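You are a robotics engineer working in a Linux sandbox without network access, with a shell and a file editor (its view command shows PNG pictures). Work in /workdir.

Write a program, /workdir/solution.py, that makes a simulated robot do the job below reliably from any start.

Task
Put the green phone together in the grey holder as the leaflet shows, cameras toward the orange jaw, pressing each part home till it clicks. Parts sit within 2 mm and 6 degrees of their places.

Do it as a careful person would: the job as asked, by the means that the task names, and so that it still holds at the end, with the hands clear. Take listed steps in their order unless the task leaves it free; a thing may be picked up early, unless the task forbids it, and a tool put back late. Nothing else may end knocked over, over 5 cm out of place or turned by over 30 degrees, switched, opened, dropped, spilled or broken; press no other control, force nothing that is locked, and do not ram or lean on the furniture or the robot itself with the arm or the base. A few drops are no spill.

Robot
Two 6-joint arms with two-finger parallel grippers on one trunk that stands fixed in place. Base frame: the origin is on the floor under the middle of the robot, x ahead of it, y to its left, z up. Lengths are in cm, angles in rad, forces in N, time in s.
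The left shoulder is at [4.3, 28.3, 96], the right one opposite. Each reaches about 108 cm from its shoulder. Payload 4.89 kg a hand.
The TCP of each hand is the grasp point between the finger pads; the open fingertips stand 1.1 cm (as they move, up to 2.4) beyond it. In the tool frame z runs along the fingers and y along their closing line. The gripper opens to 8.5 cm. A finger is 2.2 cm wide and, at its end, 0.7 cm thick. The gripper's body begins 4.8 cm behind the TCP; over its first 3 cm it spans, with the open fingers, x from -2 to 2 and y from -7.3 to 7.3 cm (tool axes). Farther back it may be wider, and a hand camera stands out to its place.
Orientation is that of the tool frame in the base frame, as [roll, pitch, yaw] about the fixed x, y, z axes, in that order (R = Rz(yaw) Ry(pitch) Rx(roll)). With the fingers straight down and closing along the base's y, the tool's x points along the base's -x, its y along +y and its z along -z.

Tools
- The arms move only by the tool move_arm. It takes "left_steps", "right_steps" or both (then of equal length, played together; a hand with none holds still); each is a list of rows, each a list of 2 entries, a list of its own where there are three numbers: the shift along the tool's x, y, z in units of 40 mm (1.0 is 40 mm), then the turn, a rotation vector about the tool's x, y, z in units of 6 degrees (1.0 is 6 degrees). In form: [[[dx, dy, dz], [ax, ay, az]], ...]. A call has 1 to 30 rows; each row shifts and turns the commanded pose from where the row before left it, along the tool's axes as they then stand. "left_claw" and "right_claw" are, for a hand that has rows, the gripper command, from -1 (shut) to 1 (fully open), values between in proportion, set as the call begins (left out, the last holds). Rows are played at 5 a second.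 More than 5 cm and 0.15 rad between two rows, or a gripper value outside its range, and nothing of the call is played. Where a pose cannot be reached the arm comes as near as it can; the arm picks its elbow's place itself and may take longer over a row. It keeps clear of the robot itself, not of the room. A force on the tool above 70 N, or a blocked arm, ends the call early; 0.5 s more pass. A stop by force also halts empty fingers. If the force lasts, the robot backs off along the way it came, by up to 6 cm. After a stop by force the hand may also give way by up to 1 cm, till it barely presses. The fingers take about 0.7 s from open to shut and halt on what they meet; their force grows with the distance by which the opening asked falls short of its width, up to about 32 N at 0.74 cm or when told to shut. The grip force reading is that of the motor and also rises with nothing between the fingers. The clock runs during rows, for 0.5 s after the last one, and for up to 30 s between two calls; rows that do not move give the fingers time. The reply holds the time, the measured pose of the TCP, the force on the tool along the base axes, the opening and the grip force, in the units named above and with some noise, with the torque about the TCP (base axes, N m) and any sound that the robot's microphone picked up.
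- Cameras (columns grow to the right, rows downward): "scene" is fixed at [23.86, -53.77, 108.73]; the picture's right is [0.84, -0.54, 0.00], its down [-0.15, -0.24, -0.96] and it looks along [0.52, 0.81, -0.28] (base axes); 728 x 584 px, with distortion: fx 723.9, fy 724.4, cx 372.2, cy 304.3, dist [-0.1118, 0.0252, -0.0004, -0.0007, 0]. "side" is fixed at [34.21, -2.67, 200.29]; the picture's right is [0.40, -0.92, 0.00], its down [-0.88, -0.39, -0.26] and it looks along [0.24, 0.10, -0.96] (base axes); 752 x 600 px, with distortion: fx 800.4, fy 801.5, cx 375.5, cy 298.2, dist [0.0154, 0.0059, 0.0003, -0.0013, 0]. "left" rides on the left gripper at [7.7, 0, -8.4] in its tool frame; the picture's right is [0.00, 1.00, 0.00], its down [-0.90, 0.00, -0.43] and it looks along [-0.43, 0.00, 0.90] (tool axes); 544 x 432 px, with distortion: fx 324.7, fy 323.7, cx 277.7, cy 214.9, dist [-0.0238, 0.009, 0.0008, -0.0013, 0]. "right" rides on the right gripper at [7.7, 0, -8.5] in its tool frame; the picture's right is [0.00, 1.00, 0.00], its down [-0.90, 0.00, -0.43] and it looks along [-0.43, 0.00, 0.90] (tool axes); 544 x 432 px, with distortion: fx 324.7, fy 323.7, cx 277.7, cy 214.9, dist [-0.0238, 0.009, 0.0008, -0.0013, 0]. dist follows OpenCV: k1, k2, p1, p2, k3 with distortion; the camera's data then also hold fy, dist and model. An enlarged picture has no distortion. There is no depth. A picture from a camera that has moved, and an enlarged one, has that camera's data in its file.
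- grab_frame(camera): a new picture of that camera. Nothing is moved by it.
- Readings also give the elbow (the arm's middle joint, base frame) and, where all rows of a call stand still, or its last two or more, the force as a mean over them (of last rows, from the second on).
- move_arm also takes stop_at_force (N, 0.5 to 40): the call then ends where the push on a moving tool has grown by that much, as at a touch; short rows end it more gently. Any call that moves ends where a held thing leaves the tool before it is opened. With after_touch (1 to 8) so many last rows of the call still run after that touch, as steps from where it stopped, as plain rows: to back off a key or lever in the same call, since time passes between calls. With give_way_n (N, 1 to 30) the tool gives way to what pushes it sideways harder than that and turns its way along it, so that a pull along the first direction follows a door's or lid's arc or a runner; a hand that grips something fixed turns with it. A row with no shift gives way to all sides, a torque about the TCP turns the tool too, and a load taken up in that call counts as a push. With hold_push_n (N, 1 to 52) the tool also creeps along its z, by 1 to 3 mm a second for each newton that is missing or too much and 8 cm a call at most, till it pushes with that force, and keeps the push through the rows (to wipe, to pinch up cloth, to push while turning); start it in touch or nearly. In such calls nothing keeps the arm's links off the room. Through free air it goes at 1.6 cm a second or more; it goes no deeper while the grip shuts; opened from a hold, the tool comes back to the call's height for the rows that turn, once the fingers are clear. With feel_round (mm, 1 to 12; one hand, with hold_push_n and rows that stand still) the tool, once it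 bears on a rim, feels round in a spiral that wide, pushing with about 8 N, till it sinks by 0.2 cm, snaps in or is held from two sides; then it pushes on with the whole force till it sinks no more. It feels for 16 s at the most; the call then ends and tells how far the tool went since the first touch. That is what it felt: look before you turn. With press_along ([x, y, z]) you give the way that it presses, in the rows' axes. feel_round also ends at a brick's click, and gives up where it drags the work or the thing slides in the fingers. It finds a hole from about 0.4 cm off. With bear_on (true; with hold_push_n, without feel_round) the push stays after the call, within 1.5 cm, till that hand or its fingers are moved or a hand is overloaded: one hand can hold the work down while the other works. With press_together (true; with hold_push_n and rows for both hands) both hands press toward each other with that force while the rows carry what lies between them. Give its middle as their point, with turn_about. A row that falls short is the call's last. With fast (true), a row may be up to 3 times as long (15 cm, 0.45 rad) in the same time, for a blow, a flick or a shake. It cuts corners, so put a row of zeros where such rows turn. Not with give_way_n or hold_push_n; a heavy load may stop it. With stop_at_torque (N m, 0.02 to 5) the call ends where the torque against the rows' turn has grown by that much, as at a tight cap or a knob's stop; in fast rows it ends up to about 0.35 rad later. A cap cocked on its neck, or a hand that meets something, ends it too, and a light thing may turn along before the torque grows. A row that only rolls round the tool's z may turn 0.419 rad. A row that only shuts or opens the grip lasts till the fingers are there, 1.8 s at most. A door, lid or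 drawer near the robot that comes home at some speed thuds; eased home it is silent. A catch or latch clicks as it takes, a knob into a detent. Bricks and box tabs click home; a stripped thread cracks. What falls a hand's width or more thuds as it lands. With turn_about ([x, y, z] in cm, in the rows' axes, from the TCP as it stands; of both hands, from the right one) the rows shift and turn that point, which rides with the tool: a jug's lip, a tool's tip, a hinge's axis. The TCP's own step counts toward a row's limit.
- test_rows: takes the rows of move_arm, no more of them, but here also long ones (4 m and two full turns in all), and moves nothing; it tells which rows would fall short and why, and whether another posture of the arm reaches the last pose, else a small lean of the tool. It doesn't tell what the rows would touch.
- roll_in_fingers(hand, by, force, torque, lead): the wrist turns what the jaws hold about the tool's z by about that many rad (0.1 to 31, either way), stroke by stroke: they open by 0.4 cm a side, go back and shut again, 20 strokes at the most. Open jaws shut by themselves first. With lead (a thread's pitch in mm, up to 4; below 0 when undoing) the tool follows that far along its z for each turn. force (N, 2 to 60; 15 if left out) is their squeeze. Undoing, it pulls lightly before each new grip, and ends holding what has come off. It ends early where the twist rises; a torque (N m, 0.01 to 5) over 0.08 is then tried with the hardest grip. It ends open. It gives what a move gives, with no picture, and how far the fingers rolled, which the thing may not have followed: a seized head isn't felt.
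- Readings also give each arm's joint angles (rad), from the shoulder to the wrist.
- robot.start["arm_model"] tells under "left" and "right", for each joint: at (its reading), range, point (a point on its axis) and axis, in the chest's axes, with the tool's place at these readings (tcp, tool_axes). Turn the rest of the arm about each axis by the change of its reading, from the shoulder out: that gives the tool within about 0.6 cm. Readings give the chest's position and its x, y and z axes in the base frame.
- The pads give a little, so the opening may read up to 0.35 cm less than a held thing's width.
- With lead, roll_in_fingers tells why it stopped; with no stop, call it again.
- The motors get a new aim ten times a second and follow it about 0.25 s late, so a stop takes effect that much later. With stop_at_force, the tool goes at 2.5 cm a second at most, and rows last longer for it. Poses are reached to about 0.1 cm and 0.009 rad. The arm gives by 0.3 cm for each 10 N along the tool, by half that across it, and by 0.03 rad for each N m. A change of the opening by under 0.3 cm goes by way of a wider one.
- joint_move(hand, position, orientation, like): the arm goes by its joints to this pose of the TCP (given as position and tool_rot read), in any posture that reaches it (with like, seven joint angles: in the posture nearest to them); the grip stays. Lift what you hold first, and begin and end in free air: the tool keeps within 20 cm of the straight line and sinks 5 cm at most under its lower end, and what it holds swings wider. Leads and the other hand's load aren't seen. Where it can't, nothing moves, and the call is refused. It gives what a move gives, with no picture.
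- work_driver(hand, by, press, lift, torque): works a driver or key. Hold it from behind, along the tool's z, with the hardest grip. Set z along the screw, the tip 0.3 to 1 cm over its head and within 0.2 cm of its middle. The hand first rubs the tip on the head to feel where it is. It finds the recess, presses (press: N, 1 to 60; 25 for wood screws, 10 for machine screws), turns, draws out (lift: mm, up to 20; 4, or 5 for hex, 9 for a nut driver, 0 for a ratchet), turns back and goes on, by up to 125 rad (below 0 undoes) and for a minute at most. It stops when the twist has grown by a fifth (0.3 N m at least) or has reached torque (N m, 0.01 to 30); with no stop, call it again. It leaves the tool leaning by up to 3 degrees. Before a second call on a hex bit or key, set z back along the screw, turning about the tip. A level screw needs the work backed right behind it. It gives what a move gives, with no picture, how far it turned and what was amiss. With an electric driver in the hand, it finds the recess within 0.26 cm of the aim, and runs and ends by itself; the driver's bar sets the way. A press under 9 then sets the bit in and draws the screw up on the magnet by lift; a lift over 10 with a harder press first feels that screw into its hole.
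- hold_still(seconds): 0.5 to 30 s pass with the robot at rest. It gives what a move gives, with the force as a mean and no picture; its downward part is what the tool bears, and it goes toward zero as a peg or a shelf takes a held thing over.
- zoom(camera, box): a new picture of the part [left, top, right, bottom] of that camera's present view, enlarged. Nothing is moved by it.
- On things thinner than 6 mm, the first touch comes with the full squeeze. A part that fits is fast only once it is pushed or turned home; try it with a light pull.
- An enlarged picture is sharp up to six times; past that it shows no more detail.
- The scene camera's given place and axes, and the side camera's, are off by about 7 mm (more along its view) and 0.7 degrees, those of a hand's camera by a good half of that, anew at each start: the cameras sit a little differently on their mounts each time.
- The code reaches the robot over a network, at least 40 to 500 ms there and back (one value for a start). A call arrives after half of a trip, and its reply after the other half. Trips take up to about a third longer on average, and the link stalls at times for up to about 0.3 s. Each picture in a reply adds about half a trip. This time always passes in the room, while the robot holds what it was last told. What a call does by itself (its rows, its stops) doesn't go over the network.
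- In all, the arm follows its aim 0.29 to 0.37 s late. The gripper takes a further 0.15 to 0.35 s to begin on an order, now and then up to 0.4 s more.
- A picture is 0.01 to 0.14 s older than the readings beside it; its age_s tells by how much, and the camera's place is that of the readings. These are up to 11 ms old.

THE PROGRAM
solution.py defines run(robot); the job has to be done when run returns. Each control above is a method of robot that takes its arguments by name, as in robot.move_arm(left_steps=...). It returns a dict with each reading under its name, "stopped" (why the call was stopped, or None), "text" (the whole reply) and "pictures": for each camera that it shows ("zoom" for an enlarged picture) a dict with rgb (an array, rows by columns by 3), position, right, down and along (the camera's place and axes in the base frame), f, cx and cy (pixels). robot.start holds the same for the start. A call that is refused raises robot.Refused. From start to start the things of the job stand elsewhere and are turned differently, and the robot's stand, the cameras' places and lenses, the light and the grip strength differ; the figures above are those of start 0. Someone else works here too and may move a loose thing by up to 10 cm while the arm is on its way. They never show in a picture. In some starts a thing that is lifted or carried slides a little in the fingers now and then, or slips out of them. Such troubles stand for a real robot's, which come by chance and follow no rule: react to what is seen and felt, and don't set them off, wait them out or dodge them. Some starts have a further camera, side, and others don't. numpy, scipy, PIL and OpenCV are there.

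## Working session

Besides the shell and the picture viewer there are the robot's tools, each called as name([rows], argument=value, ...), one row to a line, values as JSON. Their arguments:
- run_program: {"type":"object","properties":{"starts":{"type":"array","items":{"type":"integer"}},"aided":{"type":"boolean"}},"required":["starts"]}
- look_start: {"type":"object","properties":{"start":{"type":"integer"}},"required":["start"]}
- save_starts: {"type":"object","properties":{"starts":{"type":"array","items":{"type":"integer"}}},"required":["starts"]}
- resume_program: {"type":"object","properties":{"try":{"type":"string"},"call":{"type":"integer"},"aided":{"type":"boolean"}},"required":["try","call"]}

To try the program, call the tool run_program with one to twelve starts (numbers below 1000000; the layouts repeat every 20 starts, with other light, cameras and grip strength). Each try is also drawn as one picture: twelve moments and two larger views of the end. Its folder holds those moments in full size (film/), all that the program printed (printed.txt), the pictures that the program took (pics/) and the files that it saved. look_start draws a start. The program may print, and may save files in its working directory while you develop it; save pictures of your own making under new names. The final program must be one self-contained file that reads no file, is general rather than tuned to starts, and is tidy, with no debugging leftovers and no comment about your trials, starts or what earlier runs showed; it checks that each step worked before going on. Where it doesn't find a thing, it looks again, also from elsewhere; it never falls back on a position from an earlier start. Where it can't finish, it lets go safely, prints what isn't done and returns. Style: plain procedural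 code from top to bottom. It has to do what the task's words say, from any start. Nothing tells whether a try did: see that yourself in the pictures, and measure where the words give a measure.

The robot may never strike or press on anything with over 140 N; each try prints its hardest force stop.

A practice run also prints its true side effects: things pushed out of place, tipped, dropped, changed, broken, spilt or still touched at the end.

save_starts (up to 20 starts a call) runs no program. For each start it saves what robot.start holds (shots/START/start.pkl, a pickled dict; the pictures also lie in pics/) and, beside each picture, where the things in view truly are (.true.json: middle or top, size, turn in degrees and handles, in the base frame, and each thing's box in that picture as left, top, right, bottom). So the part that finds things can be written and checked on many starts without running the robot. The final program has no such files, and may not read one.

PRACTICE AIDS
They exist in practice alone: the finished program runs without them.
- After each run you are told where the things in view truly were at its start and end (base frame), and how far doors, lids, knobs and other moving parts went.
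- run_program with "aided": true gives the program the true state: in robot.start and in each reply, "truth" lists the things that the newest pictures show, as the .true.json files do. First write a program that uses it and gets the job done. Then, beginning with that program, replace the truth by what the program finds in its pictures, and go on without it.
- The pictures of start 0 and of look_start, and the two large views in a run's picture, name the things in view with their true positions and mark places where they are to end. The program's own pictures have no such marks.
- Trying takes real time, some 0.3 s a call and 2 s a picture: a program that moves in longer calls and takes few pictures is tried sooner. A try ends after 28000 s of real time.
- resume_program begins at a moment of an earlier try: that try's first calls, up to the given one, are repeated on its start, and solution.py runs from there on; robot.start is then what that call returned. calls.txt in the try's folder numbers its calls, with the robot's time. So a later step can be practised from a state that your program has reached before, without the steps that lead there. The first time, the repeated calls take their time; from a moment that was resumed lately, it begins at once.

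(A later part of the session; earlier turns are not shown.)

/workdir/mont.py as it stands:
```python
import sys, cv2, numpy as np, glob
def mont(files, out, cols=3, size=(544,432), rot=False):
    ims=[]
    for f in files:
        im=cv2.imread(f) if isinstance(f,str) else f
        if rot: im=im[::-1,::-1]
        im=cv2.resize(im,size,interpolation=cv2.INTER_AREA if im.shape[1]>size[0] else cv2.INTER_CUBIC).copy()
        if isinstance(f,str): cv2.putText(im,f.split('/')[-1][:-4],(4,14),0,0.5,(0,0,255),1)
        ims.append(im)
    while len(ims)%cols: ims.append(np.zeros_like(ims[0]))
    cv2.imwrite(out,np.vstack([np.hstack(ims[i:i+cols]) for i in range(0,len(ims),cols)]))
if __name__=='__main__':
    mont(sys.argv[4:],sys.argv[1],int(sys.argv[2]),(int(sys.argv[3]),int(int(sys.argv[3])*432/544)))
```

run_program(starts=[1], aided=true)

```text
start 1: the program ran to its end; ended at 136 s after 112 calls; force stops 0; side effects: none; picture: runs/005_start1/film.png
truly, at the start (base frame, cm): bare phone frame middle [68.1, 12.0, 75.5], turned -90.0 degrees; main board middle [62.9, -13.8, 75.4], turned -92.0 degrees; main camera middle [73.9, -13.4, 75.5], turned -92.0 degrees; earpiece middle [68.3, -23.8, 75.4], turned -92.0 degrees; wide camera middle [68.5, -18.4, 75.5], turned -92.0 degrees; usb board middle [73.5, -24.0, 75.4], turned -92.0 degrees; vibration motor middle [73.7, -18.6, 75.4], turned -92.0 degrees; loudspeaker middle [68.7, -13.2, 75.5], turned -92.0 degrees; slim battery middle [75.4, 20.5, 75.4], turned -90.0 degrees; board cover middle [62.6, -21.8, 75.3], turned -92.0 degrees; port cover middle [57.6, -18.0, 75.3], turned -92.0 degrees; green back shell middle [62.4, 20.4, 75.0], turned -90.0 degrees; small parts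 mat middle [65.9, -18.3, 74.6], turned -92.0 degrees; large parts mat middle [68.1, 16.2, 74.6], turned -90.0 degrees; red tape gun middle [72.4, 40.4, 76.9], turned 10.0 degrees; green phone leaflet middle [90.8, 4.2, 88.5], turned -86.0 degrees
truly, at the end (base frame, cm): bare phone frame middle [68.1, 12.0, 75.5], turned -90.0 degrees; main board middle [62.9, -13.8, 75.4], turned -92.0 degrees; main camera middle [73.9, -13.4, 75.5], turned -92.0 degrees; earpiece middle [68.3, -23.8, 75.4], turned -92.0 degrees; wide camera middle [68.5, -18.4, 75.5], turned -92.0 degrees; usb board middle [73.5, -24.0, 75.4], turned -92.0 degrees; vibration motor middle [73.7, -18.6, 75.4], turned -92.0 degrees; loudspeaker middle [68.7, -13.2, 75.5], turned -92.0 degrees; slim battery middle [75.4, 20.5, 75.4], turned -90.0 degrees; board cover middle [62.6, -21.8, 75.3], turned -92.0 degrees; port cover middle [57.6, -18.0, 75.3], turned -92.0 degrees; green back shell middle [62.4, 20.4, 75.0], turned -90.0 degrees; large parts mat middle [68.1, 16.2, 74.6], turned -90.0 degrees; small parts mat middle [65.9, -18.3, 74.6], turned -92.0 degrees; green phone leaflet middle [90.8, 4.2, 88.5], turned -86.0 degrees; red tape gun middle [72.4, 40.4, 76.9], turned 10.0 degrees
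truly, parts that move: light switch rocker turns from -7 (shut) to 7 (open) degrees: 7 at the start, 7 to 7 on the way, 7 at the end
's line, as far along as the tool got 
   hold -0.3 2.92 [54.06, 5.05, 76.43] [0.5, -0.3, -0.3]
go l [54.   5.  77.2] at [53.95  5.09 77.14] err [-0.05  0.09 -0.06] [-0.0186 -0.025   0.0004] t 120.0 F [0.3, -0.3, -0.4] open 1.72 0.1 None 
go l [54.   5.  74.5] at [53.93  4.97 76.48] err [-0.07 -0.03  1.98] [-0.0186 -0.025   0.0004] t 122.6 F [0.8, 0.1, 0.7] open 1.77 0.0 stopped in row 10 (left hand): the force on the tool changed by as much as was asked; the commanded pose now lies on the row's line, as far along as the tool got 
   hold -0.6 1.68 [53.96, 5.06, 76.48] [1.1, -0.8, -0.9]
go l [54.   5.  77.2] at [53.95  5.   77.21] err [-0.05  0.    0.01] [-0.0186 -0.025   0.0004] t 125.6 F [0.0, 0.5, -1.0] open 0.86 0.0 None 
go l [54.   5.  74.5] at [53.97  5.03 76.48] err [-0.03  0.03  1.98] [-0.0186 -0.025   0.0004] t 128.1 F [0.4, -1.3, 0.1] open 0.86 0.2 stopped in row 9 (left hand): the force on the tool changed by as much as was asked; the commanded pose now lies on the row's line, as far along as the tool got 
   hold -0.8 0.86 [53.98, 5.04, 76.48] [0.0, 0.2, 0.1]
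go l [54.   5.  77.2] at [53.98  5.03 77.16] err [-0.02  0.03 -0.04] [-0.0186 -0.025   0.0004] t 131.0 F [-0.3, -0.9, 0.8] open 0.0 35.7 None 
go l [54.   5.  74.5] at [54.04  5.01 76.42] err [0.04 0.01 1.92] [-0.0186 -0.025   0.0004] t 133.9 F [0.7, -0.4, 1.0] open 0.0 35.3 stopped in row 11 (left hand): the force on the tool changed by as much as was asked; the commanded pose now lies on the row's line, as far along as the tool got 
   hold -1 0.0 [54.04, 5.01, 76.42] [-1.5, -1.0, -0.1]
time: 134.9
left_position: [54.04, 5.01, 76.42]
left_tool_rot: [-3.123, 0.025, -3.141]
left_wrist_force: [-1.5, -1.0, -0.1]
left_mean force: [0.0, -0.11, 0.4]
left_ft_torque: [-0.01, 0.0, 0.02]
left_opening: 0.0
left_grasp_force: 35.5
left_joint angles: [0.429, 0.6, 0.0, 1.871, 2.503, 1.564, 0.429]
left_elbow: [27.29, 31.32, 130.85]
right_position: [54.85, -40.08, 99.89]
right_tool_rot: [-3.138, 0.002, -3.141]
right_wrist_force: [-0.4, -0.5, -0.4]
right_mean force: [-0.2, -0.06, 0.04]
right_ft_torque: [-0.02, -0.02, 0.01]
right_opening: 8.53
right_grasp_force: 0.0
right_joint angles: [-0.237, 0.012, 0.0, 1.934, 1.95, 1.573, -0.237]
right_elbow: [6.81, -41.41, 138.39]
chest position: [-0.0, -0.01, 96.0]
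chest axes: [[1.0, 0.0, 0.0], [0.0, 1.0, 0.0], [0.0, 0.0, 1.0]]
go l [54.  5. 85.] at [53.71  5.12 84.94] err [-0.29  0.12 -0.06] [-0.0186 -0.026   0.0004] t 136.4 F [-0.1, -0.6, -0.5] open 0.0 35.4 None
```

```bash
cd /workdir; cat runs/005_start1/printed.txt | cut -c1-220 | grep -v "^right\|^chest"
```

```text
go r [ 55. -40. 100.] at [ 54.83 -40.14  99.88] err [-0.17 -0.14 -0.12] [-0.0016 -0.002   0.0006] t 1.6 F [0.2, -0.1, 0.1] open 8.53 0.1 None 
go l [66. -4. 90.] at [66.03 -4.   89.93] err [ 0.03  0.   -0.07] [ 0.0006 -0.     -0.0004] t 4.7 F [-0.9, 0.0, -0.3] open 8.53 0.0 None 
go l [66. -4. 90.] at [66.04 -3.97 89.93] err [ 0.04  0.03 -0.07] [ 0.0006 -0.     -0.0004] t 5.6 F [0.0, 0.0, -0.1] open 8.53 0.0 None 
go l [66. -4. 90.] at [66.03 -3.98 89.93] err [ 0.03  0.02 -0.07] [ 0.0006 -0.     -0.0004] t 6.5 F [0.5, 1.1, -0.3] open 8.53 0.0 None 
go l [66. -4. 90.] at [66.03 -3.98 89.93] err [ 0.03  0.02 -0.07] [ 0.0006 -0.     -0.0004] t 7.4 F [-0.1, -0.8, -0.1] open 8.53 0.2 None 
go l [66.03 -4.   90.  ] at [66.03 -3.98 89.93] err [ 0.    0.02 -0.07] [ 0.0006 -0.     -0.0004] t 8.6 F [-0.5, 0.4, 0.1] open 8.53 0.1 None 
go l [66.06 -4.   90.  ] at [66.03 -4.01 90.03] err [-0.03 -0.01  0.03] [ 0.0006 -0.     -0.0004] t 9.7 F [-0.9, 0.2, -1.1] open 8.53 0.0 None 
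go l [66.09 -4.   90.  ] at [66.05 -3.99 89.93] err [-0.04  0.01 -0.07] [ 0.0006 -0.     -0.0004] t 10.8 F [-0.3, -0.4, 0.6] open 8.53 0.0 None 
go l [66.06 -4.   90.  ] at [66.05 -3.99 89.93] err [-0.01  0.01 -0.07] [ 0.0006 -0.     -0.0004] t 11.8 F [0.1, 0.1, 0.2] open 8.53 0.1 None 
go l [66.03 -4.   90.  ] at [66.03 -4.01 90.04] err [ 0.   -0.01  0.04] [ 0.0006 -0.     -0.0004] t 12.9 F [0.0, -0.6, 0.2] open 8.53 0.2 None 
go l [66. -4. 90.] at [66.03 -4.01 90.04] err [ 0.03 -0.01  0.04] [ 0.0006 -0.     -0.0004] t 14.0 F [0.4, -0.3, 0.3] open 8.53 0.1 None 
go l [66.   -3.97 90.  ] at [66.03 -4.01 90.04] err [ 0.03 -0.04  0.04] [ 0.0006 -0.     -0.0004] t 15.1 F [0.6, 0.3, -0.3] open 8.53 0.1 None 
go l [66.   -3.94 90.  ] at [66.08 -3.89 90.05] err [0.08 0.05 0.05] [ 0.0006 -0.     -0.0004] t 16.2 F [-0.4, 0.5, -0.1] open 8.53 0.1 None 
go l [66.   -3.91 90.  ] at [66.08 -3.9  90.05] err [0.08 0.01 0.05] [ 0.0006 -0.     -0.0004] t 17.2 F [-0.1, 0.3, 1.1] open 8.53 0.0 None 
go l [66.   -3.94 90.  ] at [66.08 -3.9  90.05] err [0.08 0.04 0.05] [ 0.0006 -0.     -0.0004] t 18.4 F [-0.9, 0.6, 0.6] open 8.53 0.1 None 
go l [66.   -3.97 90.  ] at [66.08 -3.9  90.05] err [0.08 0.07 0.05] [ 0.0006 -0.     -0.0004] t 19.4 F [-0.4, -0.2, 0.2] open 8.53 0.1 None 
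go l [66. -4. 90.] at [66.04 -4.01 89.92] err [ 0.04 -0.01 -0.08] [ 0.0006 -0.     -0.0004] t 20.5 F [0.8, -0.4, 0.0] open 8.53 0.0 None 
go l [66.   -4.   89.97] at [66.04 -4.   89.92] err [ 0.04  0.   -0.05] [ 0.0006 -0.     -0.0004] t 21.6 F [-0.8, 1.1, 0.5] open 8.53 0.2 None 
go l [66.   -4.   89.94] at [66.04 -4.   89.92] err [ 0.04  0.   -0.02] [ 0.0006 -0.     -0.0004] t 22.7 F [-0.1, -0.8, 0.0] open 8.53 0.0 None 
go l [66.   -4.   89.91] at [66.04 -4.01 89.92] err [ 0.04 -0.01  0.01] [ 0.0006 -0.     -0.0004] t 23.8 F [0.6, 0.4, 0.6] open 8.53 0.0 None 
go l [66.   -4.   89.94] at [66.04 -4.01 89.92] err [ 0.04 -0.01 -0.02] [ 0.0006 -0.     -0.0004] t 24.9 F [-0.2, -0.2, 0.7] open 8.53 0.0 None 
go l [66.   -4.   89.97] at [66.04 -4.01 89.92] err [ 0.04 -0.01 -0.05] [ 0.0006 -0.     -0.0004] t 26.0 F [-0.2, 0.9, 0.2] open 8.53 0.0 None 
go l [66.   -4.   88.97] at [66.15 -3.94 88.99] err [0.15 0.06 0.02] [ 0.0006 -0.     -0.0004] t 27.1 F [0.9, 0.1, 0.6] open 8.53 0.0 None 
go l [66.   -4.   87.97] at [66.15 -3.95 88.06] err [0.15 0.05 0.09] [ 0.0006 -0.     -0.0004] t 28.1 F [0.6, -0.3, 0.1] open 8.53 0.0 None 
go l [66.   -4.   86.97] at [66.03 -3.9  87.03] err [0.03 0.1  0.06] [ 0.0006 -0.     -0.0004] t 29.2 F [1.6, 0.5, 0.1] open 8.53 0.1 None 
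go l [66.   -4.   89.97] at [66.07 -3.83 90.13] err [0.07 0.17 0.16] [ 0.0006 -0.     -0.0004] t 30.3 F [0.4, -0.1, 0.7] open 8.53 0.1 None 
go l [67.   -4.   89.97] at [67.04 -3.84 90.06] err [0.04 0.16 0.09] [ 0.0006 -0.     -0.0004] t 31.4 F [-0.4, -0.2, 0.4] open 8.53 0.0 None 
go l [66.   -4.   89.97] at [66.1  -3.9  90.08] err [0.1  0.1  0.11] [ 0.0006 -0.     -0.0004] t 32.5 F [0.2, -0.5, -0.3] open 8.53 0.1 None 
go l [66.   -3.   89.97] at [66.08 -2.94 89.97] err [0.08 0.06 0.  ] [ 0.0006 -0.     -0.0004] t 33.6 F [-0.3, -0.5, -0.2] open 8.53 0.1 None 
go l [66.   -4.   89.97] at [66.03 -3.93 90.01] err [0.03 0.07 0.04] [ 0.0006 -0.     -0.0004] t 34.6 F [0.3, 0.3, 0.0] open 8.53 0.0 None 
go l [66.74 12.   86.04] at [66.47 12.08 86.23] err [-0.266  0.08   0.188] [ 0.0006 -0.     -0.0004] t 37.1 F [0.3, 0.2, 0.3] open 8.53 0.1 None 
go l [71.32 12.   85.63] at [71.26 12.12 85.72] err [-0.059  0.12   0.089] [-0.0033 -0.0013 -0.0021] t 39.4 F [0.7, 0.0, 0.5] open 8.53 0.0 None 
go l [67.14 11.04 86.04] at [67.15 11.15 86.09] err [0.014 0.114 0.048] [ 0.0025 -0.0003 -0.0038] t 42.2 F [0.0, -0.6, 0.4] open 8.53 0.1 None 
go l [67.98 10.64 86.04] at [67.96 10.63 86.09] err [-0.021 -0.012  0.048] [0.0023 0.0034 0.0001] t 44.8 F [0.2, -0.2, 0.5] open 8.53 0.1 None 
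go l [67.14 12.96 86.04] at [67.12 13.08 86.08] err [-0.016  0.116  0.038] [-0.0025 -0.0003 -0.0002] t 49.9 F [0.4, -0.3, 0.4] open 8.53 0.1 None 
go l [67.98 13.36 86.04] at [67.98 13.43 86.08] err [-0.001  0.072  0.038] [-0.0043  0.0032 -0.0001] t 52.5 F [0.7, 1.0, 0.0] open 8.53 0.1 None 
go l [63.21 12.   84.94] at [63.21 12.03 85.05] err [-0.003  0.03   0.11 ] [ 0.0006 -0.0029  0.0018] t 56.4 F [0.7, 0.6, -0.2] open 8.53 0.0 None 
go l [69.26  7.54 85.08] at [69.23  7.68 85.13] err [-0.026  0.135  0.048] [ 0.0012 -0.0038  0.0001] t 59.0 F [0.2, 0.2, 0.3] open 8.53 0.1 None 
go l [69.26 16.46 85.08] at [69.2  16.53 85.1 ] err [-0.056  0.075  0.018] [-0.0022 -0.0038  0.0042] t 61.9 F [-0.9, -0.5, 0.5] open 8.53 0.0 None 
go l [66.5  -3.   87.44] at [66.48 -3.09 87.5 ] err [-0.025 -0.09   0.056] [ 0.0016 -0.     -0.0016] t 64.8 F [-0.1, 0.8, 0.2] open 8.53 0.0 None 
go l [71.51 -3.   87.13] at [71.49 -2.89 87.14] err [-0.019  0.11   0.01 ] [-0.0005  0.0017 -0.0013] t 67.0 F [-0.6, -0.4, 0.0] open 8.53 0.0 None 
go l [67.4  -4.55 87.44] at [67.31 -4.47 87.47] err [-0.092  0.085  0.026] [-0.0011 -0.0058 -0.0016] t 70.4 F [0.2, 0.3, -1.0] open 8.53 0.0 None 
go l [67.4  -1.45 87.44] at [67.45 -1.4  87.38] err [ 0.048  0.045 -0.064] [-0.0018  0.0031  0.0016] t 75.2 F [-0.2, -0.6, -0.9] open 8.53 0.0 None 
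go l [62.7  -3.   86.14] at [62.72 -2.98 86.14] err [0.021 0.02  0.   ] [ 0.0015  0.0001 -0.001 ] t 78.5 F [0.1, 0.0, -0.1] open 8.53 0.0 None 
go l [69.25 -7.84 86.48] at [68.82 -7.57 86.51] err [-0.43   0.266  0.027] [-0.0183 -0.0277 -0.002 ] t 80.8 F [0.2, 0.9, -0.6] open 8.53 0.0 None 
go l [69.25  1.84 86.48] at [68.98  2.22 86.34] err [-0.27   0.384 -0.143] [-0.0168 -0.0248 -0.0013] t 83.7 F [-0.2, 0.2, -0.4] open 8.53 0.1 None 
go l [54.  5. 85.] at [53.59  5.48 84.28] err [-0.41  0.48 -0.72] [-0.0206 -0.023  -0.0008] t 86.0 F [0.6, 0.3, 0.4] open 8.53 0.0 None 
go l [54.   5.  77.2] at [53.76  5.32 76.51] err [-0.24  0.32 -0.69] [-0.0206 -0.026   0.0001] t 88.2 F [-0.1, -0.4, 0.2] open 8.53 0.0 None 
go l [54.   5.  74.5] at [53.96  5.13 75.21] err [-0.04  0.13  0.71] [-0.0196 -0.024  -0.0008] t 92.3 F [-0.4, -0.7, 0.6] open 8.53 0.1 stopped in row 17 (left hand): the force on the tool changed by as much as was asked
   hold 1 8.53 [54.06, 5.1, 75.2] [-0.8, -0.8, 0.5]
go l [54.   5.  77.2] at [54.01  5.05 77.21] err [0.01 0.05 0.01] [-0.0206 -0.026  -0.0007] t 95.2 F [-0.6, 0.0, -0.2] open 6.84 0.0 None 
go l [54.   5.  74.5] at [53.99  4.94 75.77] err [-0.01 -0.06  1.27] [-0.0196 -0.024   0.0002] t 99.2 F [-1.0, 0.4, 0.1] open 6.84 0.3 stopped in row 17 (left hand): the force on the tool changed by as much as was asked;
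   hold 0.6 6.84 [53.99, 5.05, 75.79] [-0.2, 0.6, -0.2]
go l [54.   5.  77.2] at [54.06  5.15 77.22] err [0.06 0.15 0.02] [-0.0206 -0.026   0.0003] t 102.1 F [-0.1, -0.1, 0.2] open 5.54 0.0 None 
go l [54.   5.  74.5] at [53.94  5.1  76.07] err [-0.06  0.1   1.57] [-0.0186 -0.025   0.0004] t 105.7 F [0.7, -0.3, 0.6] open 5.54 0.3 stopped in row 15 (left hand): the force on the tool changed by as much as was asked
   hold 0.3 5.54 [53.94, 5.1, 76.07] [-0.4, 0.6, 0.6]
go l [54.   5.  77.2] at [54.02  4.97 77.13] err [ 0.02 -0.03 -0.07] [-0.0206 -0.025   0.0003] t 108.6 F [0.4, 0.2, 0.7] open 4.25 0.0 None 
go l [54.   5.  74.5] at [54.03  4.95 76.29] err [ 0.03 -0.05  1.79] [-0.0186 -0.025   0.0004] t 111.6 F [0.7, 0.6, 0.2] open 4.25 0.1 stopped in row 12 (left hand): the force on the tool changed by as much as was asked;
   hold 0 4.25 [54.03, 4.95, 76.29] [-0.2, 0.9, 0.1]
go l [54.   5.  77.2] at [53.94  5.08 77.22] err [-0.06  0.08  0.02] [-0.0186 -0.025   0.0004] t 114.5 F [0.7, 0.5, -0.5] open 2.92 0.0 None 
go l [54.   5.  74.5] at [54.06  5.05 76.43] err [0.06 0.05 1.93] [-0.0186 -0.025   0.0004] t 117.1 F [-0.3, 0.1, -0.2] open 2.92 0.1 stopped in row 10 (left hand): the force on the tool changed by as much as was asked; 
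   hold -0.3 2.92 [54.06, 5.05, 76.43] [0.5, -0.3, -0.3]
go l [54.   5.  77.2] at [53.95  5.09 77.14] err [-0.05  0.09 -0.06] [-0.0186 -0.025   0.0004] t 120.0 F [0.3, -0.3, -0.4] open 1.72 0.1 None 
go l [54.   5.  74.5] at [53.93  4.97 76.48] err [-0.07 -0.03  1.98] [-0.0186 -0.025   0.0004] t 122.6 F [0.8, 0.1, 0.7] open 1.77 0.0 stopped in row 10 (left hand): the force on the tool changed by as much as was asked;
   hold -0.6 1.68 [53.96, 5.06, 76.48] [1.1, -0.8, -0.9]
go l [54.   5.  77.2] at [53.95  5.   77.21] err [-0.05  0.    0.01] [-0.0186 -0.025   0.0004] t 125.6 F [0.0, 0.5, -1.0] open 0.86 0.0 None 
go l [54.   5.  74.5] at [53.97  5.03 76.48] err [-0.03  0.03  1.98] [-0.0186 -0.025   0.0004] t 128.1 F [0.4, -1.3, 0.1] open 0.86 0.2 stopped in row 9 (left hand): the force on the tool changed by as much as was asked;
   hold -0.8 0.86 [53.98, 5.04, 76.48] [0.0, 0.2, 0.1]
go l [54.   5.  77.2] at [53.98  5.03 77.16] err [-0.02  0.03 -0.04] [-0.0186 -0.025   0.0004] t 131.0 F [-0.3, -0.9, 0.8] open 0.0 35.7 None 
go l [54.   5.  74.5] at [54.04  5.01 76.42] err [0.04 0.01 1.92] [-0.0186 -0.025   0.0004] t 133.9 F [0.7, -0.4, 1.0] open 0.0 35.3 stopped in row 11 (left hand): the force on the tool changed by as much as was asked; t
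   hold -1 0.0 [54.04, 5.01, 76.42] [-1.5, -1.0, -0.1]
time: 134.9
left_position: [54.04, 5.01, 76.42]
left_tool_rot: [-3.123, 0.025, -3.141]
left_wrist_force: [-1.5, -1.0, -0.1]
left_mean force: [0.0, -0.11, 0.4]
left_ft_torque: [-0.01, 0.0, 0.02]
left_opening: 0.0
left_grasp_force: 35.5
left_joint angles: [0.429, 0.6, 0.0, 1.871, 2.503, 1.564, 0.429]
left_elbow: [27.29, 31.32, 130.85]
go l [54.  5. 85.] at [53.71  5.12 84.94] err [-0.29  0.12 -0.06] [-0.0186 -0.026   0.0004] t 136.4 F [-0.1, -0.6, -0.5] open 0.0 35.4 None 
```

```bash
cd /workdir; python3 -c "
from mont import *
fs=sorted(glob.glob('runs/005_start1/pics/*zoom.png')); print(len(fs))
mont([fs[i] for i in (0,1,6,7,12,13,14,15,17)],'my/m1.png',3,rot=True); mont([fs[i] for i in (18,19,22,23,26,27,28,29,32,35,37,39)],'my/m2.png',4,(408,324),rot=True)"
```

```text
40
```

View /workdir/my/m1.png

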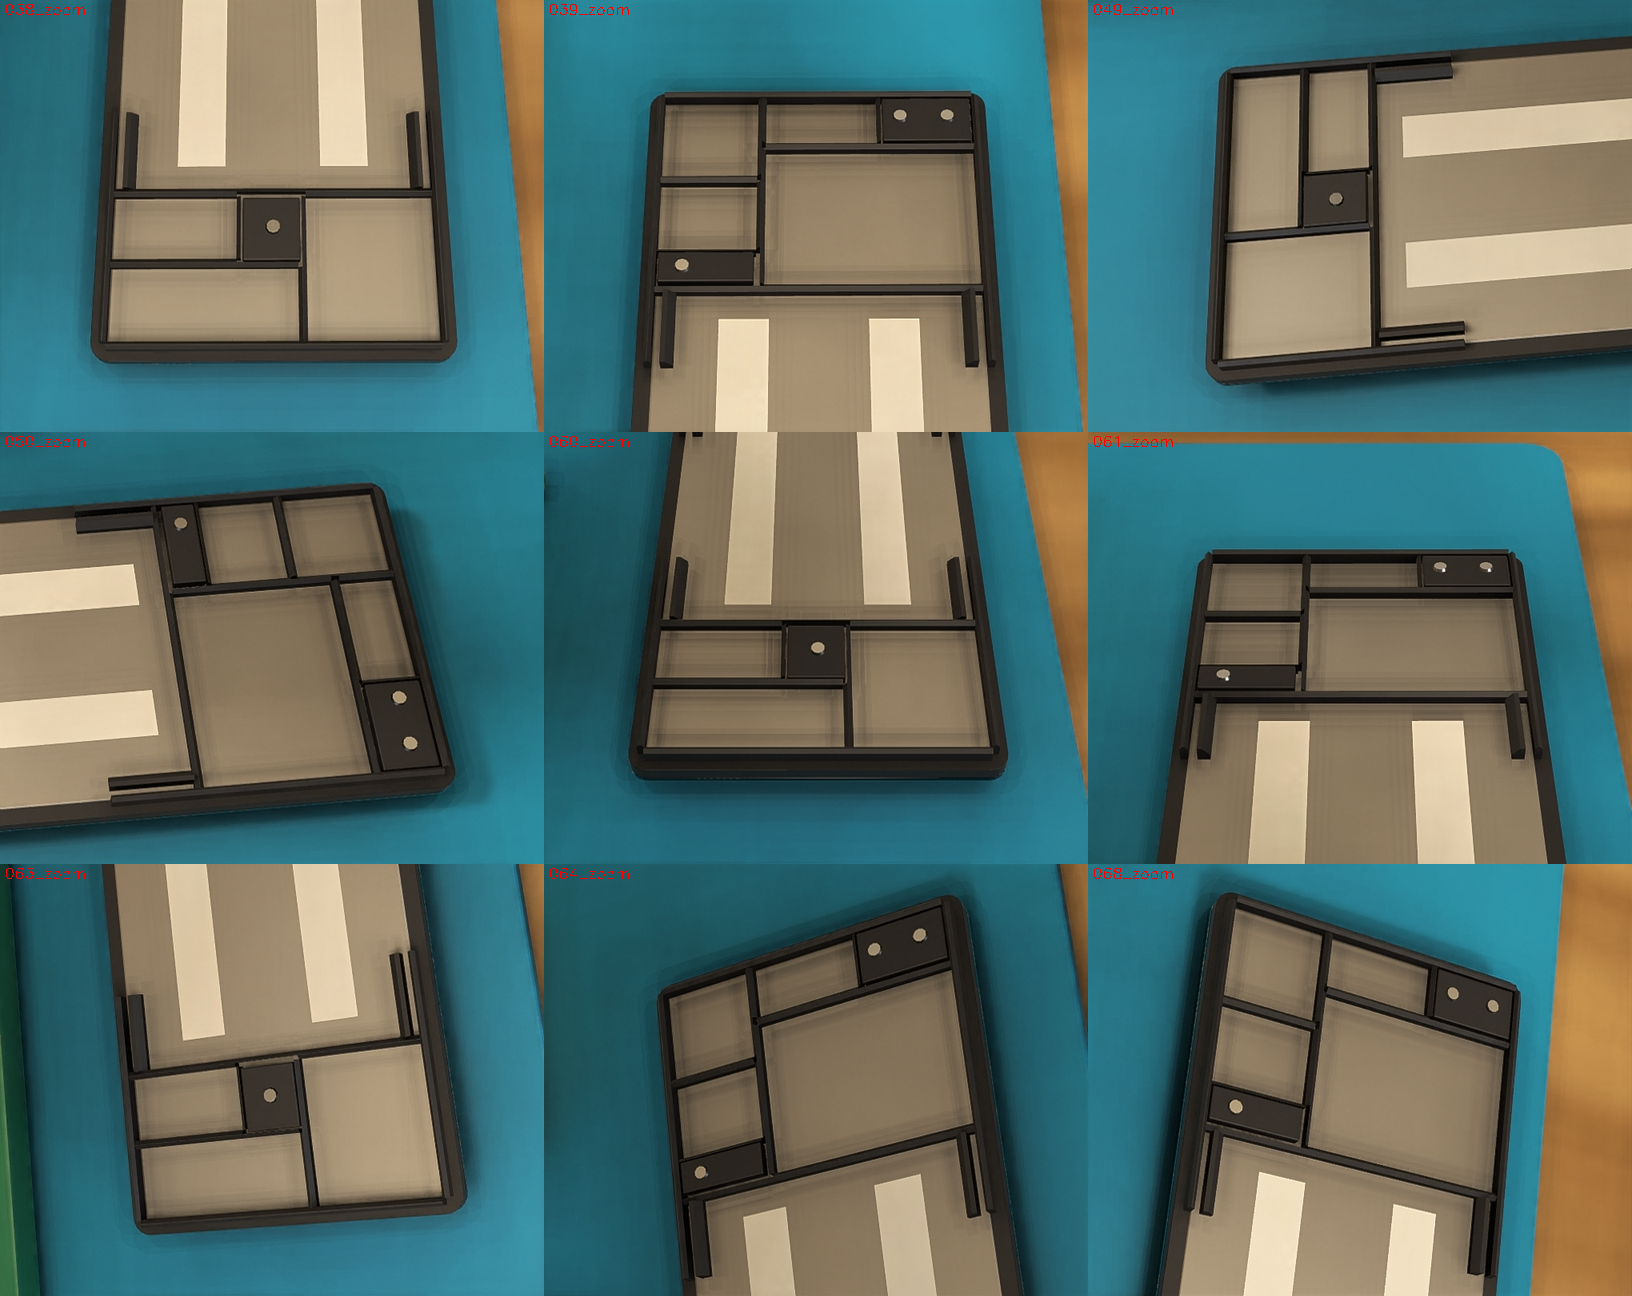

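View /workdir/my/m2.png

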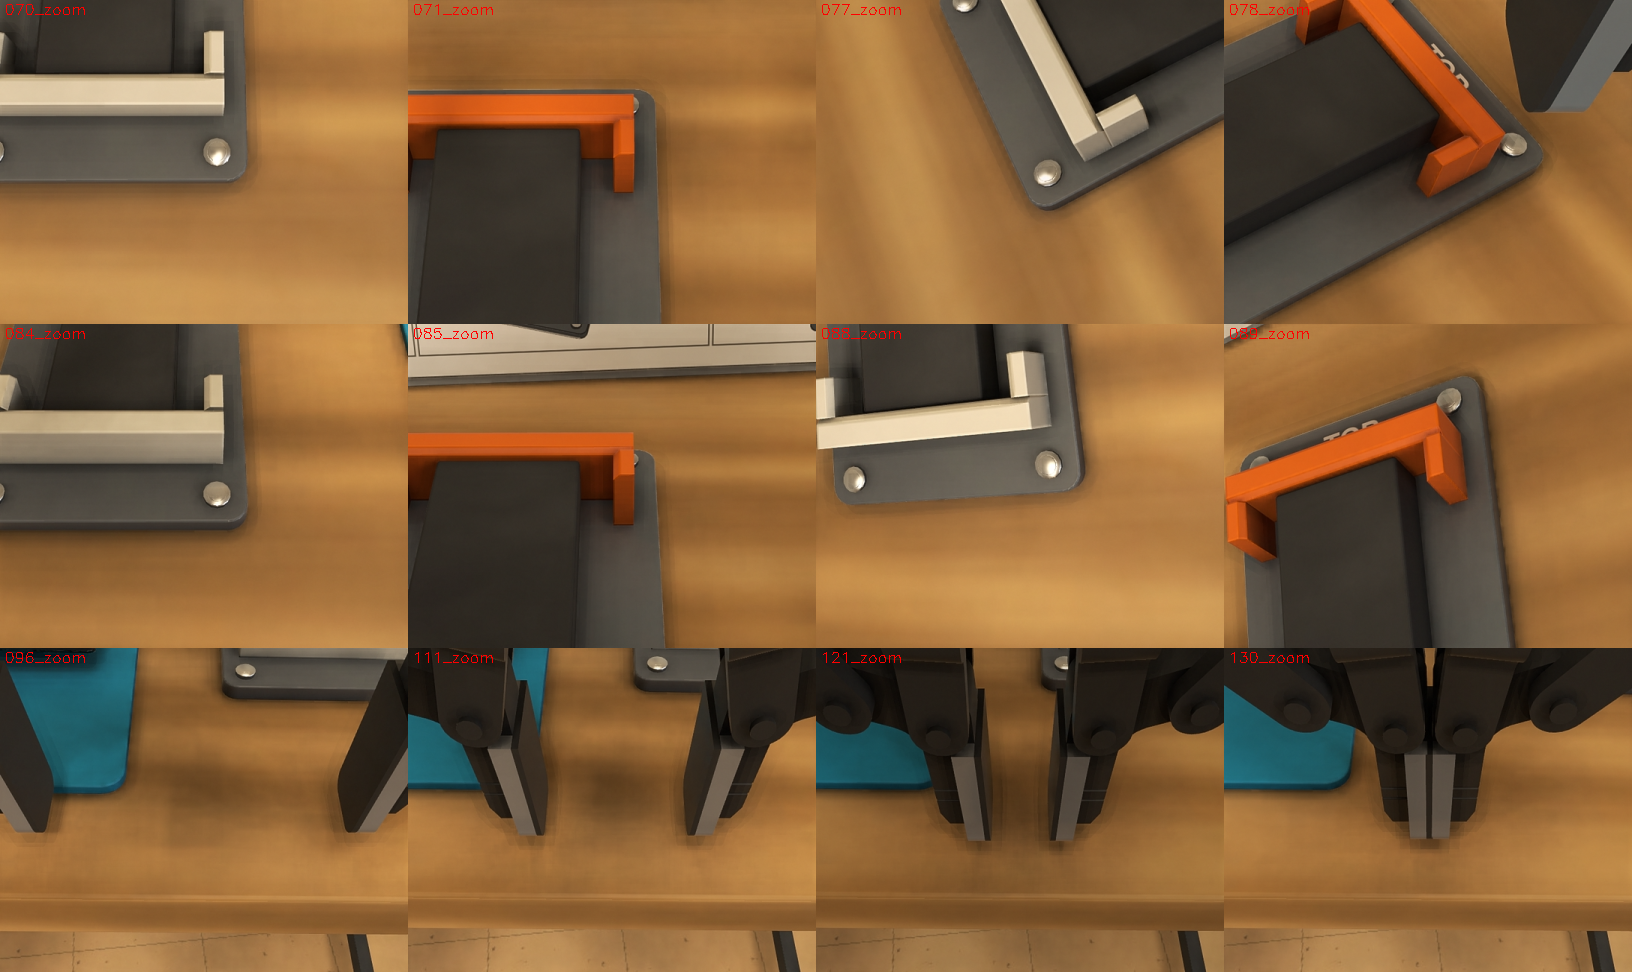

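```bash
cd /workdir; cat > vis0.py <<'EOF'
import numpy as np, cv2, pickle
from scipy.spatial.transform import Rotation as Rot
from scipy.optimize import least_squares
from scipy.ndimage import map_coordinates, gaussian_filter
np.set_printoptions(suppress=True, linewidth=200, precision=4)
def rz(a): return Rot.from_euler('z', a, degrees=True).as_matrix()
def cam(pic, m):
    """m: 3 shift (camera axes), 3 turn, [f scale]"""
    R = np.c_[pic['right'], pic['down'], pic['along']]
    U, _, V = np.linalg.svd(R); R = U @ V
    return pic['position'] + R @ m[:3], R @ Rot.from_rotvec(m[3:6]).as_matrix()
def project(pic, m, P):
    c, R = cam(pic, m); d = (np.asarray(P) - c) @ R
    f = pic['f'] * (1 + (m[6] if len(m) > 6 else 0)); fy = f * (1 + (m[7] if len(m) > 7 else 0))
    return np.stack([pic['cx'] + f * d[..., 0] / d[..., 2], pic['cy'] + fy * d[..., 1] / d[..., 2]], -1)
def ortho(pic, m, org, yaw, z, ur, vr, res):
    u = np.arange(ur[1], ur[0], -res); v = np.arange(vr[1], vr[0], -res)
    U, V = np.meshgrid(u, v, indexing='ij')
    P = np.stack([U, V, np.full_like(U, z)], -1) @ rz(yaw).T + org
    q = project(pic, m, P).astype(np.float32)
    return cv2.remap(pic['rgb'], q[..., 0], q[..., 1], cv2.INTER_CUBIC)
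def grid(im, ur, vr, res, step=0.5):
    im = im[:, :, ::-1].copy()
    for u in np.arange(np.ceil(ur[0] / step) * step, ur[1], step):
        y = int(round((ur[1] - u) / res)); im[y:y+1, ::4] = (0, 0, 255); cv2.putText(im, f'{u:.1f}', (0, y), 0, 0.4, (0, 255, 255))
    for v in np.arange(np.ceil(vr[0] / step) * step, vr[1], step):
        x = int(round((vr[1] - v) / res)); im[::4, x:x+1] = (0, 0, 255); cv2.putText(im, f'{v:.1f}', (x, 12), 0, 0.4, (0, 255, 255))
    return im
def find_edges(gray, q, n, rad, sign):
    t = np.arange(-rad, rad + .01, .5)
    tang = n[:, ::-1] * [1, -1]
    prof = sum(map_coordinates(gray, (q[:, None] + t[None, :, None] * n[:, None] + k * tang[:, None]).transpose(2, 0, 1)[::-1], order=1, cval=np.nan) for k in (-2, -1, 0, 1, 2)) / 5
    g = (prof[:, 2:] - prof[:, :-2]) * np.asarray(sign).reshape(-1, 1)
    ok = np.isfinite(g).all(1); g = np.nan_to_num(g)
    i = g[:, 1:-1].argmax(1) + 1; r = np.arange(len(q))
    a, b, c = g[r, i - 1], g[r, i], g[r, i + 1]
    off = t[1:-1][i] + .5 * .5 * (a - c) / np.minimum(a - 2 * b + c, -1e-6)
    return off, b * ok
EOF
cat > ba1.py <<'EOF'
from vis0 import *
L4 = pickle.load(open('runs/004_start1/log.pkl', 'rb')); L5 = pickle.load(open('runs/005_start1/log.pkl', 'rb'))
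V = [l['pic'] for l in L4 + L5 if l['tag'] == 'frame']
print({k: v for k, v in V[0].items() if k != 'rgb'})
# round pins as point features + strip edges
def edges(g):
    u0, u1, vi, vo = g
    E = []
    for s in (1, -1):
        for u in np.linspace(u0 + .2, u1 - .2, 24):
            E.append(([u, s * vi, 0], [0, s, 0])); E.append(([u, s * vo, 0], [0, -s, 0]))
        for v in np.linspace(vi + .1, vo - .1, 6):
            E.append(([u0, s * v, 0], [1, 0, 0])); E.append(([u1, s * v, 0], [-1, 0, 0]))
    return np.array([e[0] for e in E], float), np.array([e[1] for e in E], float)
x = np.r_[np.zeros(8), 68.1, 12.0, 75.55, 0, 0, 0, -3.35, 1.95, 0.8, 1.6]
free = np.ones(len(x), bool); free[[6, 7, 14]] = False
def world(x):
    P, N = edges(x[14:18]); R = Rot.from_rotvec(x[11:14]).as_matrix()
    return P @ R.T + x[8:11], N @ R.T
G = [gaussian_filter(v['rgb'].astype(float).mean(2), 1.0) for v in V]
for it, rad in enumerate((28, 20, 12, 6, 4, 4, 4)):
    P, N = world(x); obs = []
    for v, g in zip(V, G):
        q = project(v, x[:8], P); t = project(v, x[:8], P + .01 * np.cross(N, [0, 0, 1])) - q
        n = t[:, ::-1] * [1, -1]; n /= np.linalg.norm(n, axis=1)[:, None]
        n *= np.sign(((project(v, x[:8], P + .01 * N) - q) * n).sum(1))[:, None]
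        off, s = find_edges(g, q, n, rad, 1); ok = (s > 5) & (s < 25)
        obs.append((ok, q + off[:, None] * n, n))
    if it == 5: free[[6, 7]] = True
    def res(y):
        z = x.copy(); z[free] = y; P, N = world(z)
        return np.concatenate([((project(v, z[:8], P[ok]) - q[ok]) * n[ok]).sum(1) for v, (ok, q, n) in zip(V, obs)])
    s = least_squares(res, x[free], loss='cauchy', f_scale=max(.5, rad / 5), x_scale='jac'); x[free] = s.x
    r = res(s.x); print(len(r), np.median(abs(r)), x)
    if it == 4: np.save('my/x_ba1.npy', x)
k = 0
for ok, q, n in obs:
    rr = r[k:k + ok.sum()]; k += ok.sum()
    print(ok.sum(), np.linalg.lstsq(n[ok][abs(rr) < 3], rr[abs(rr) < 3], rcond=None)[0], np.median(abs(rr)).round(2))
EOF
python3 ba1.py
```

```text
{'position': array([63.85, 11.92, 94.53]), 'right': array([ 0.0004,  1.    , -0.0009]), 'down': array([ 1.    , -0.0004, -0.0005]), 'along': array([-0.0005, -0.0009, -1.    ]), 'f': 1480.2, 'cx': 272.5, 'cy': 224.1, 'age_s': 0.05}
314 0.20870936768338344 [-0.1265 -0.3157 -0.0042 -0.0114  0.0102  0.0006  0.      0.     67.7691 11.9369 75.5198 -0.0072 -0.0069  0.0007 -3.35    2.256   0.7965  1.5962]
317 0.249371976309042 [-0.1168 -0.4387 -0.0536 -0.0172  0.0097  0.0007  0.      0.     67.7597 11.9373 75.5147 -0.0053 -0.0072  0.0009 -3.35    2.2754  0.7989  1.6003]
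334 0.26935301796670585 [-0.1177 -0.6463 -0.1665 -0.0274  0.0096  0.0006  0.      0.     67.7545 11.9333 75.5175 -0.0089 -0.002   0.0008 -3.35    2.2589  0.8035  1.6096]
334 0.18575602355628 [-0.1137 -0.3126 -0.2223 -0.0114  0.0099  0.0011  0.      0.     67.7852 11.9426 75.5302 -0.0026 -0.0054  0.0013 -3.35    2.2484  0.8051  1.6126]
330 0.2864620505359912 [-0.1373 -0.7441 -0.0768 -0.0326  0.0104  0.0007  0.      0.     67.75   11.9296 75.5163 -0.0151  0.0017  0.0012 -3.35    2.2746  0.8     1.6019]
390 0.18879229402298536 [-0.1114 -0.2122 -0.3409 -0.0064  0.0101  0.0015  0.0018  0.0037 67.7876 11.9495 75.5415  0.0033 -0.0076  0.0015 -3.35    2.2492  0.808   1.6179]
351 0.22242727886392705 [-0.1125 -0.4916 -0.0063 -0.0203  0.0106  0.0016 -0.0117  0.0091 67.7621 11.9537 75.546   0.0099 -0.0011  0.0015 -3.35    2.2806  0.805   1.6114]
39 [ 0.0577 -0.0266] 0.09
79 [-0.0019  2.255 ] 0.14
16 [ 0.4854 -0.0025] 0.08
1 [-0.0279  0.001 ] 0.03
0 [0. 0.] nan
52 [  0.6838 210.6811] 0.24
25 [ 0.373  -0.1155] 0.37
6 [0. 0.] 3258048.55
0 [0. 0.] nan
23 [-0.5026  0.2576] 0.39
0 [0. 0.] nan
22 [1.1996 1.4431] 0.34
0 [0. 0.] nan
28 [1.5808 0.0268] 0.18
0 [0. 0.] nan
21 [-1.3446 -0.8739] 1.31
4 [0. 0.] 2399888.49
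17 [0.2484 0.0857] 0.31
12 [0.2931 3.3497] 0.1
6 [-2.6953  2.3468] 2.38
0 [0. 0.] nan
numpy/_core/fromnumeric.py:3860: RuntimeWarning: Mean of empty slice.
  return _methods._mean(a, axis=axis, dtype=dtype,
numpy/_core/_methods.py:144: RuntimeWarning: invalid value encountered in scalar divide
  ret = ret.dtype.type(ret / rcount)
```

```bash
cd /workdir; cat >> ba1.py <<'EOF'
from mont import mont
ims = []
P, N = world(x)
for v in V[:12]:
    im = v['rgb'][:, :, ::-1].copy()
    for a in project(v, x[:8], P): cv2.circle(im, (int(round(a[0])), int(round(a[1]))), 1, (0, 0, 255), -1)
    ims.append(im)
mont(ims, 'my/m1.png', 4, (408, 324))
EOF
python3 ba1.py >/dev/null 2>&1
```

```text
(no output)
```

View /workdir/my/m1.png

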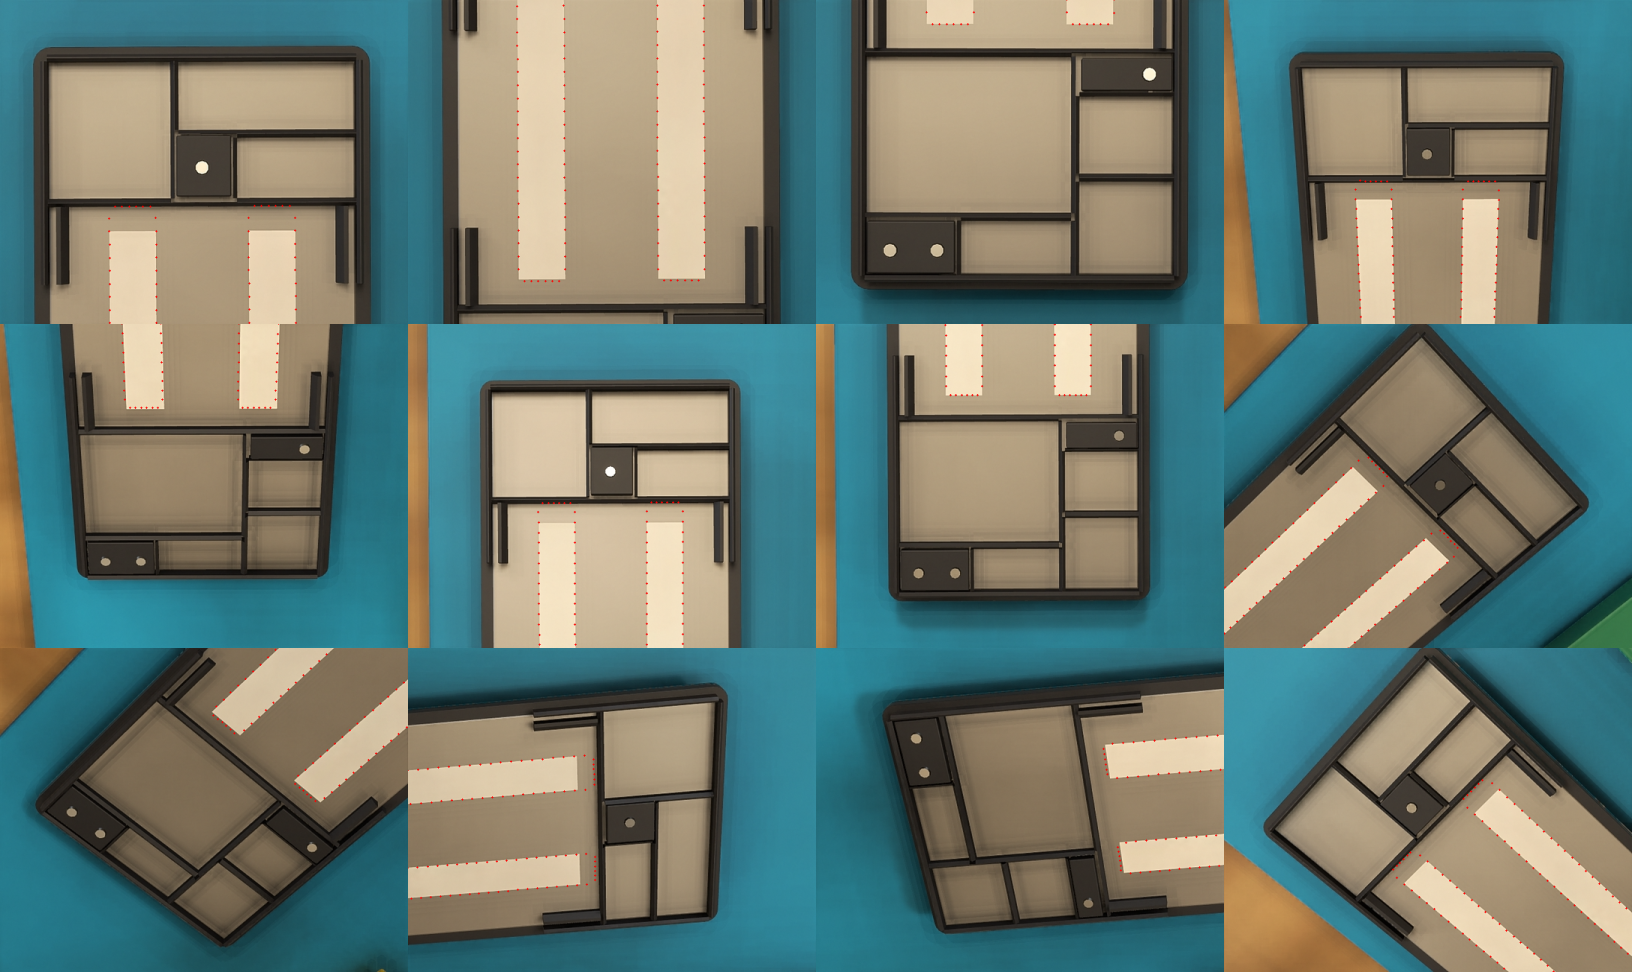

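```bash
cd /workdir; python3 - <<'EOF'
s=open('ba1.py').read()
s=s.replace("x = np.r_[np.zeros(8), 68.1, 12.0, 75.55, 0, 0, 0, -3.35, 1.95, 0.8, 1.6]","x = np.r_[-0.11,-0.2,-0.2,-0.006,0.01,0.001,0,0, 68.1, 11.95, 75.53, 0, 0, 0, -3.25, 1.95, 0.8, 1.6]")
s=s.replace("(28, 20, 12, 6, 4, 4, 4)","(10, 8, 6, 4, 3, 3, 3)").replace("ok = (s > 5) & (s < 25)","ok = (s > 5)")
open('ba1.py','w').write(s)
EOF
python3 ba1.py
```

```text
{'position': array([63.85, 11.92, 94.53]), 'right': array([ 0.0004,  1.    , -0.0009]), 'down': array([ 1.    , -0.0004, -0.0005]), 'along': array([-0.0005, -0.0009, -1.    ]), 'f': 1480.2, 'cx': 272.5, 'cy': 224.1, 'age_s': 0.05}
1313 0.2155015720929116 [ 0.0658 -0.2322 -0.0493 -0.0068  0.0006  0.0011  0.      0.     68.0749 11.9467 75.4871 -0.0009 -0.0015  0.003  -3.25    1.9499  0.7986  1.601 ]
1317 0.20235748509556017 [ 0.0642 -0.2376 -0.0499 -0.0071  0.0007  0.0011  0.      0.     68.0746 11.9465 75.4872 -0.001  -0.0018  0.003  -3.25    1.9495  0.7985  1.6013]
1320 0.19595341589852855 [ 0.0641 -0.2333 -0.0679 -0.0069  0.0007  0.0012  0.      0.     68.0712 11.9464 75.4876 -0.0011 -0.0017  0.0029 -3.25    1.9536  0.7992  1.6027]
1325 0.1784448122324942 [ 0.0661 -0.2145 -0.1135 -0.006   0.0006  0.0013  0.      0.     68.0625 11.9463 75.4886 -0.0013 -0.0016  0.0028 -3.25    1.9649  0.8008  1.6059]
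1326 0.1700357271759237 [ 0.0678 -0.213  -0.1239 -0.0059  0.0005  0.0013  0.      0.     68.0605 11.9461 75.489  -0.0015 -0.0017  0.0027 -3.25    1.9673  0.8012  1.6067]
1326 0.15700015853130267 [ 0.0669 -0.1938  0.0914 -0.0051  0.0006  0.0013 -0.0116  0.     68.057  11.9461 75.4901 -0.0014 -0.0014  0.0027 -3.25    1.9731  0.802   1.6081]
1324 0.1495798844583881 [ 0.067  -0.1851  0.1175 -0.0047  0.0006  0.0013 -0.0135 -0.0001 68.0543 11.9461 75.4907 -0.0015 -0.0012  0.0026 -3.25    1.977   0.8024  1.609 ]
40 [  0.6525 148.1695] 0.11
102 [ 0.076  -0.0287] 0.08
16 [0.8898 0.0149] 0.19
68 [ 0.3621 -1.6147] 0.43
48 [ 0.1265 -1.9074] 0.22
64 [1.0691 0.1199] 1.0
40 [1.7492 0.0174] 1.66
86 [-0.3388  0.2107] 0.09
62 [-0.3799  0.2435] 0.11
82 [0.331  0.0398] 0.06
56 [-0.2591  0.0676] 0.06
89 [0.5226 0.4475] 0.03
60 [0.4819 0.1805] 0.21
85 [-0.0332  0.0982] 0.09
54 [-0.2069  0.039 ] 0.07
92 [-1.2984  0.0117] 1.26
68 [-1.8048 -0.2767] 1.74
64 [-0.147   0.0938] 0.12
42 [-0.0473 -0.0393] 0.05
64 [ 0.0795 -0.9442] 0.08
42 [-0.1834 -1.3633] 0.42
```

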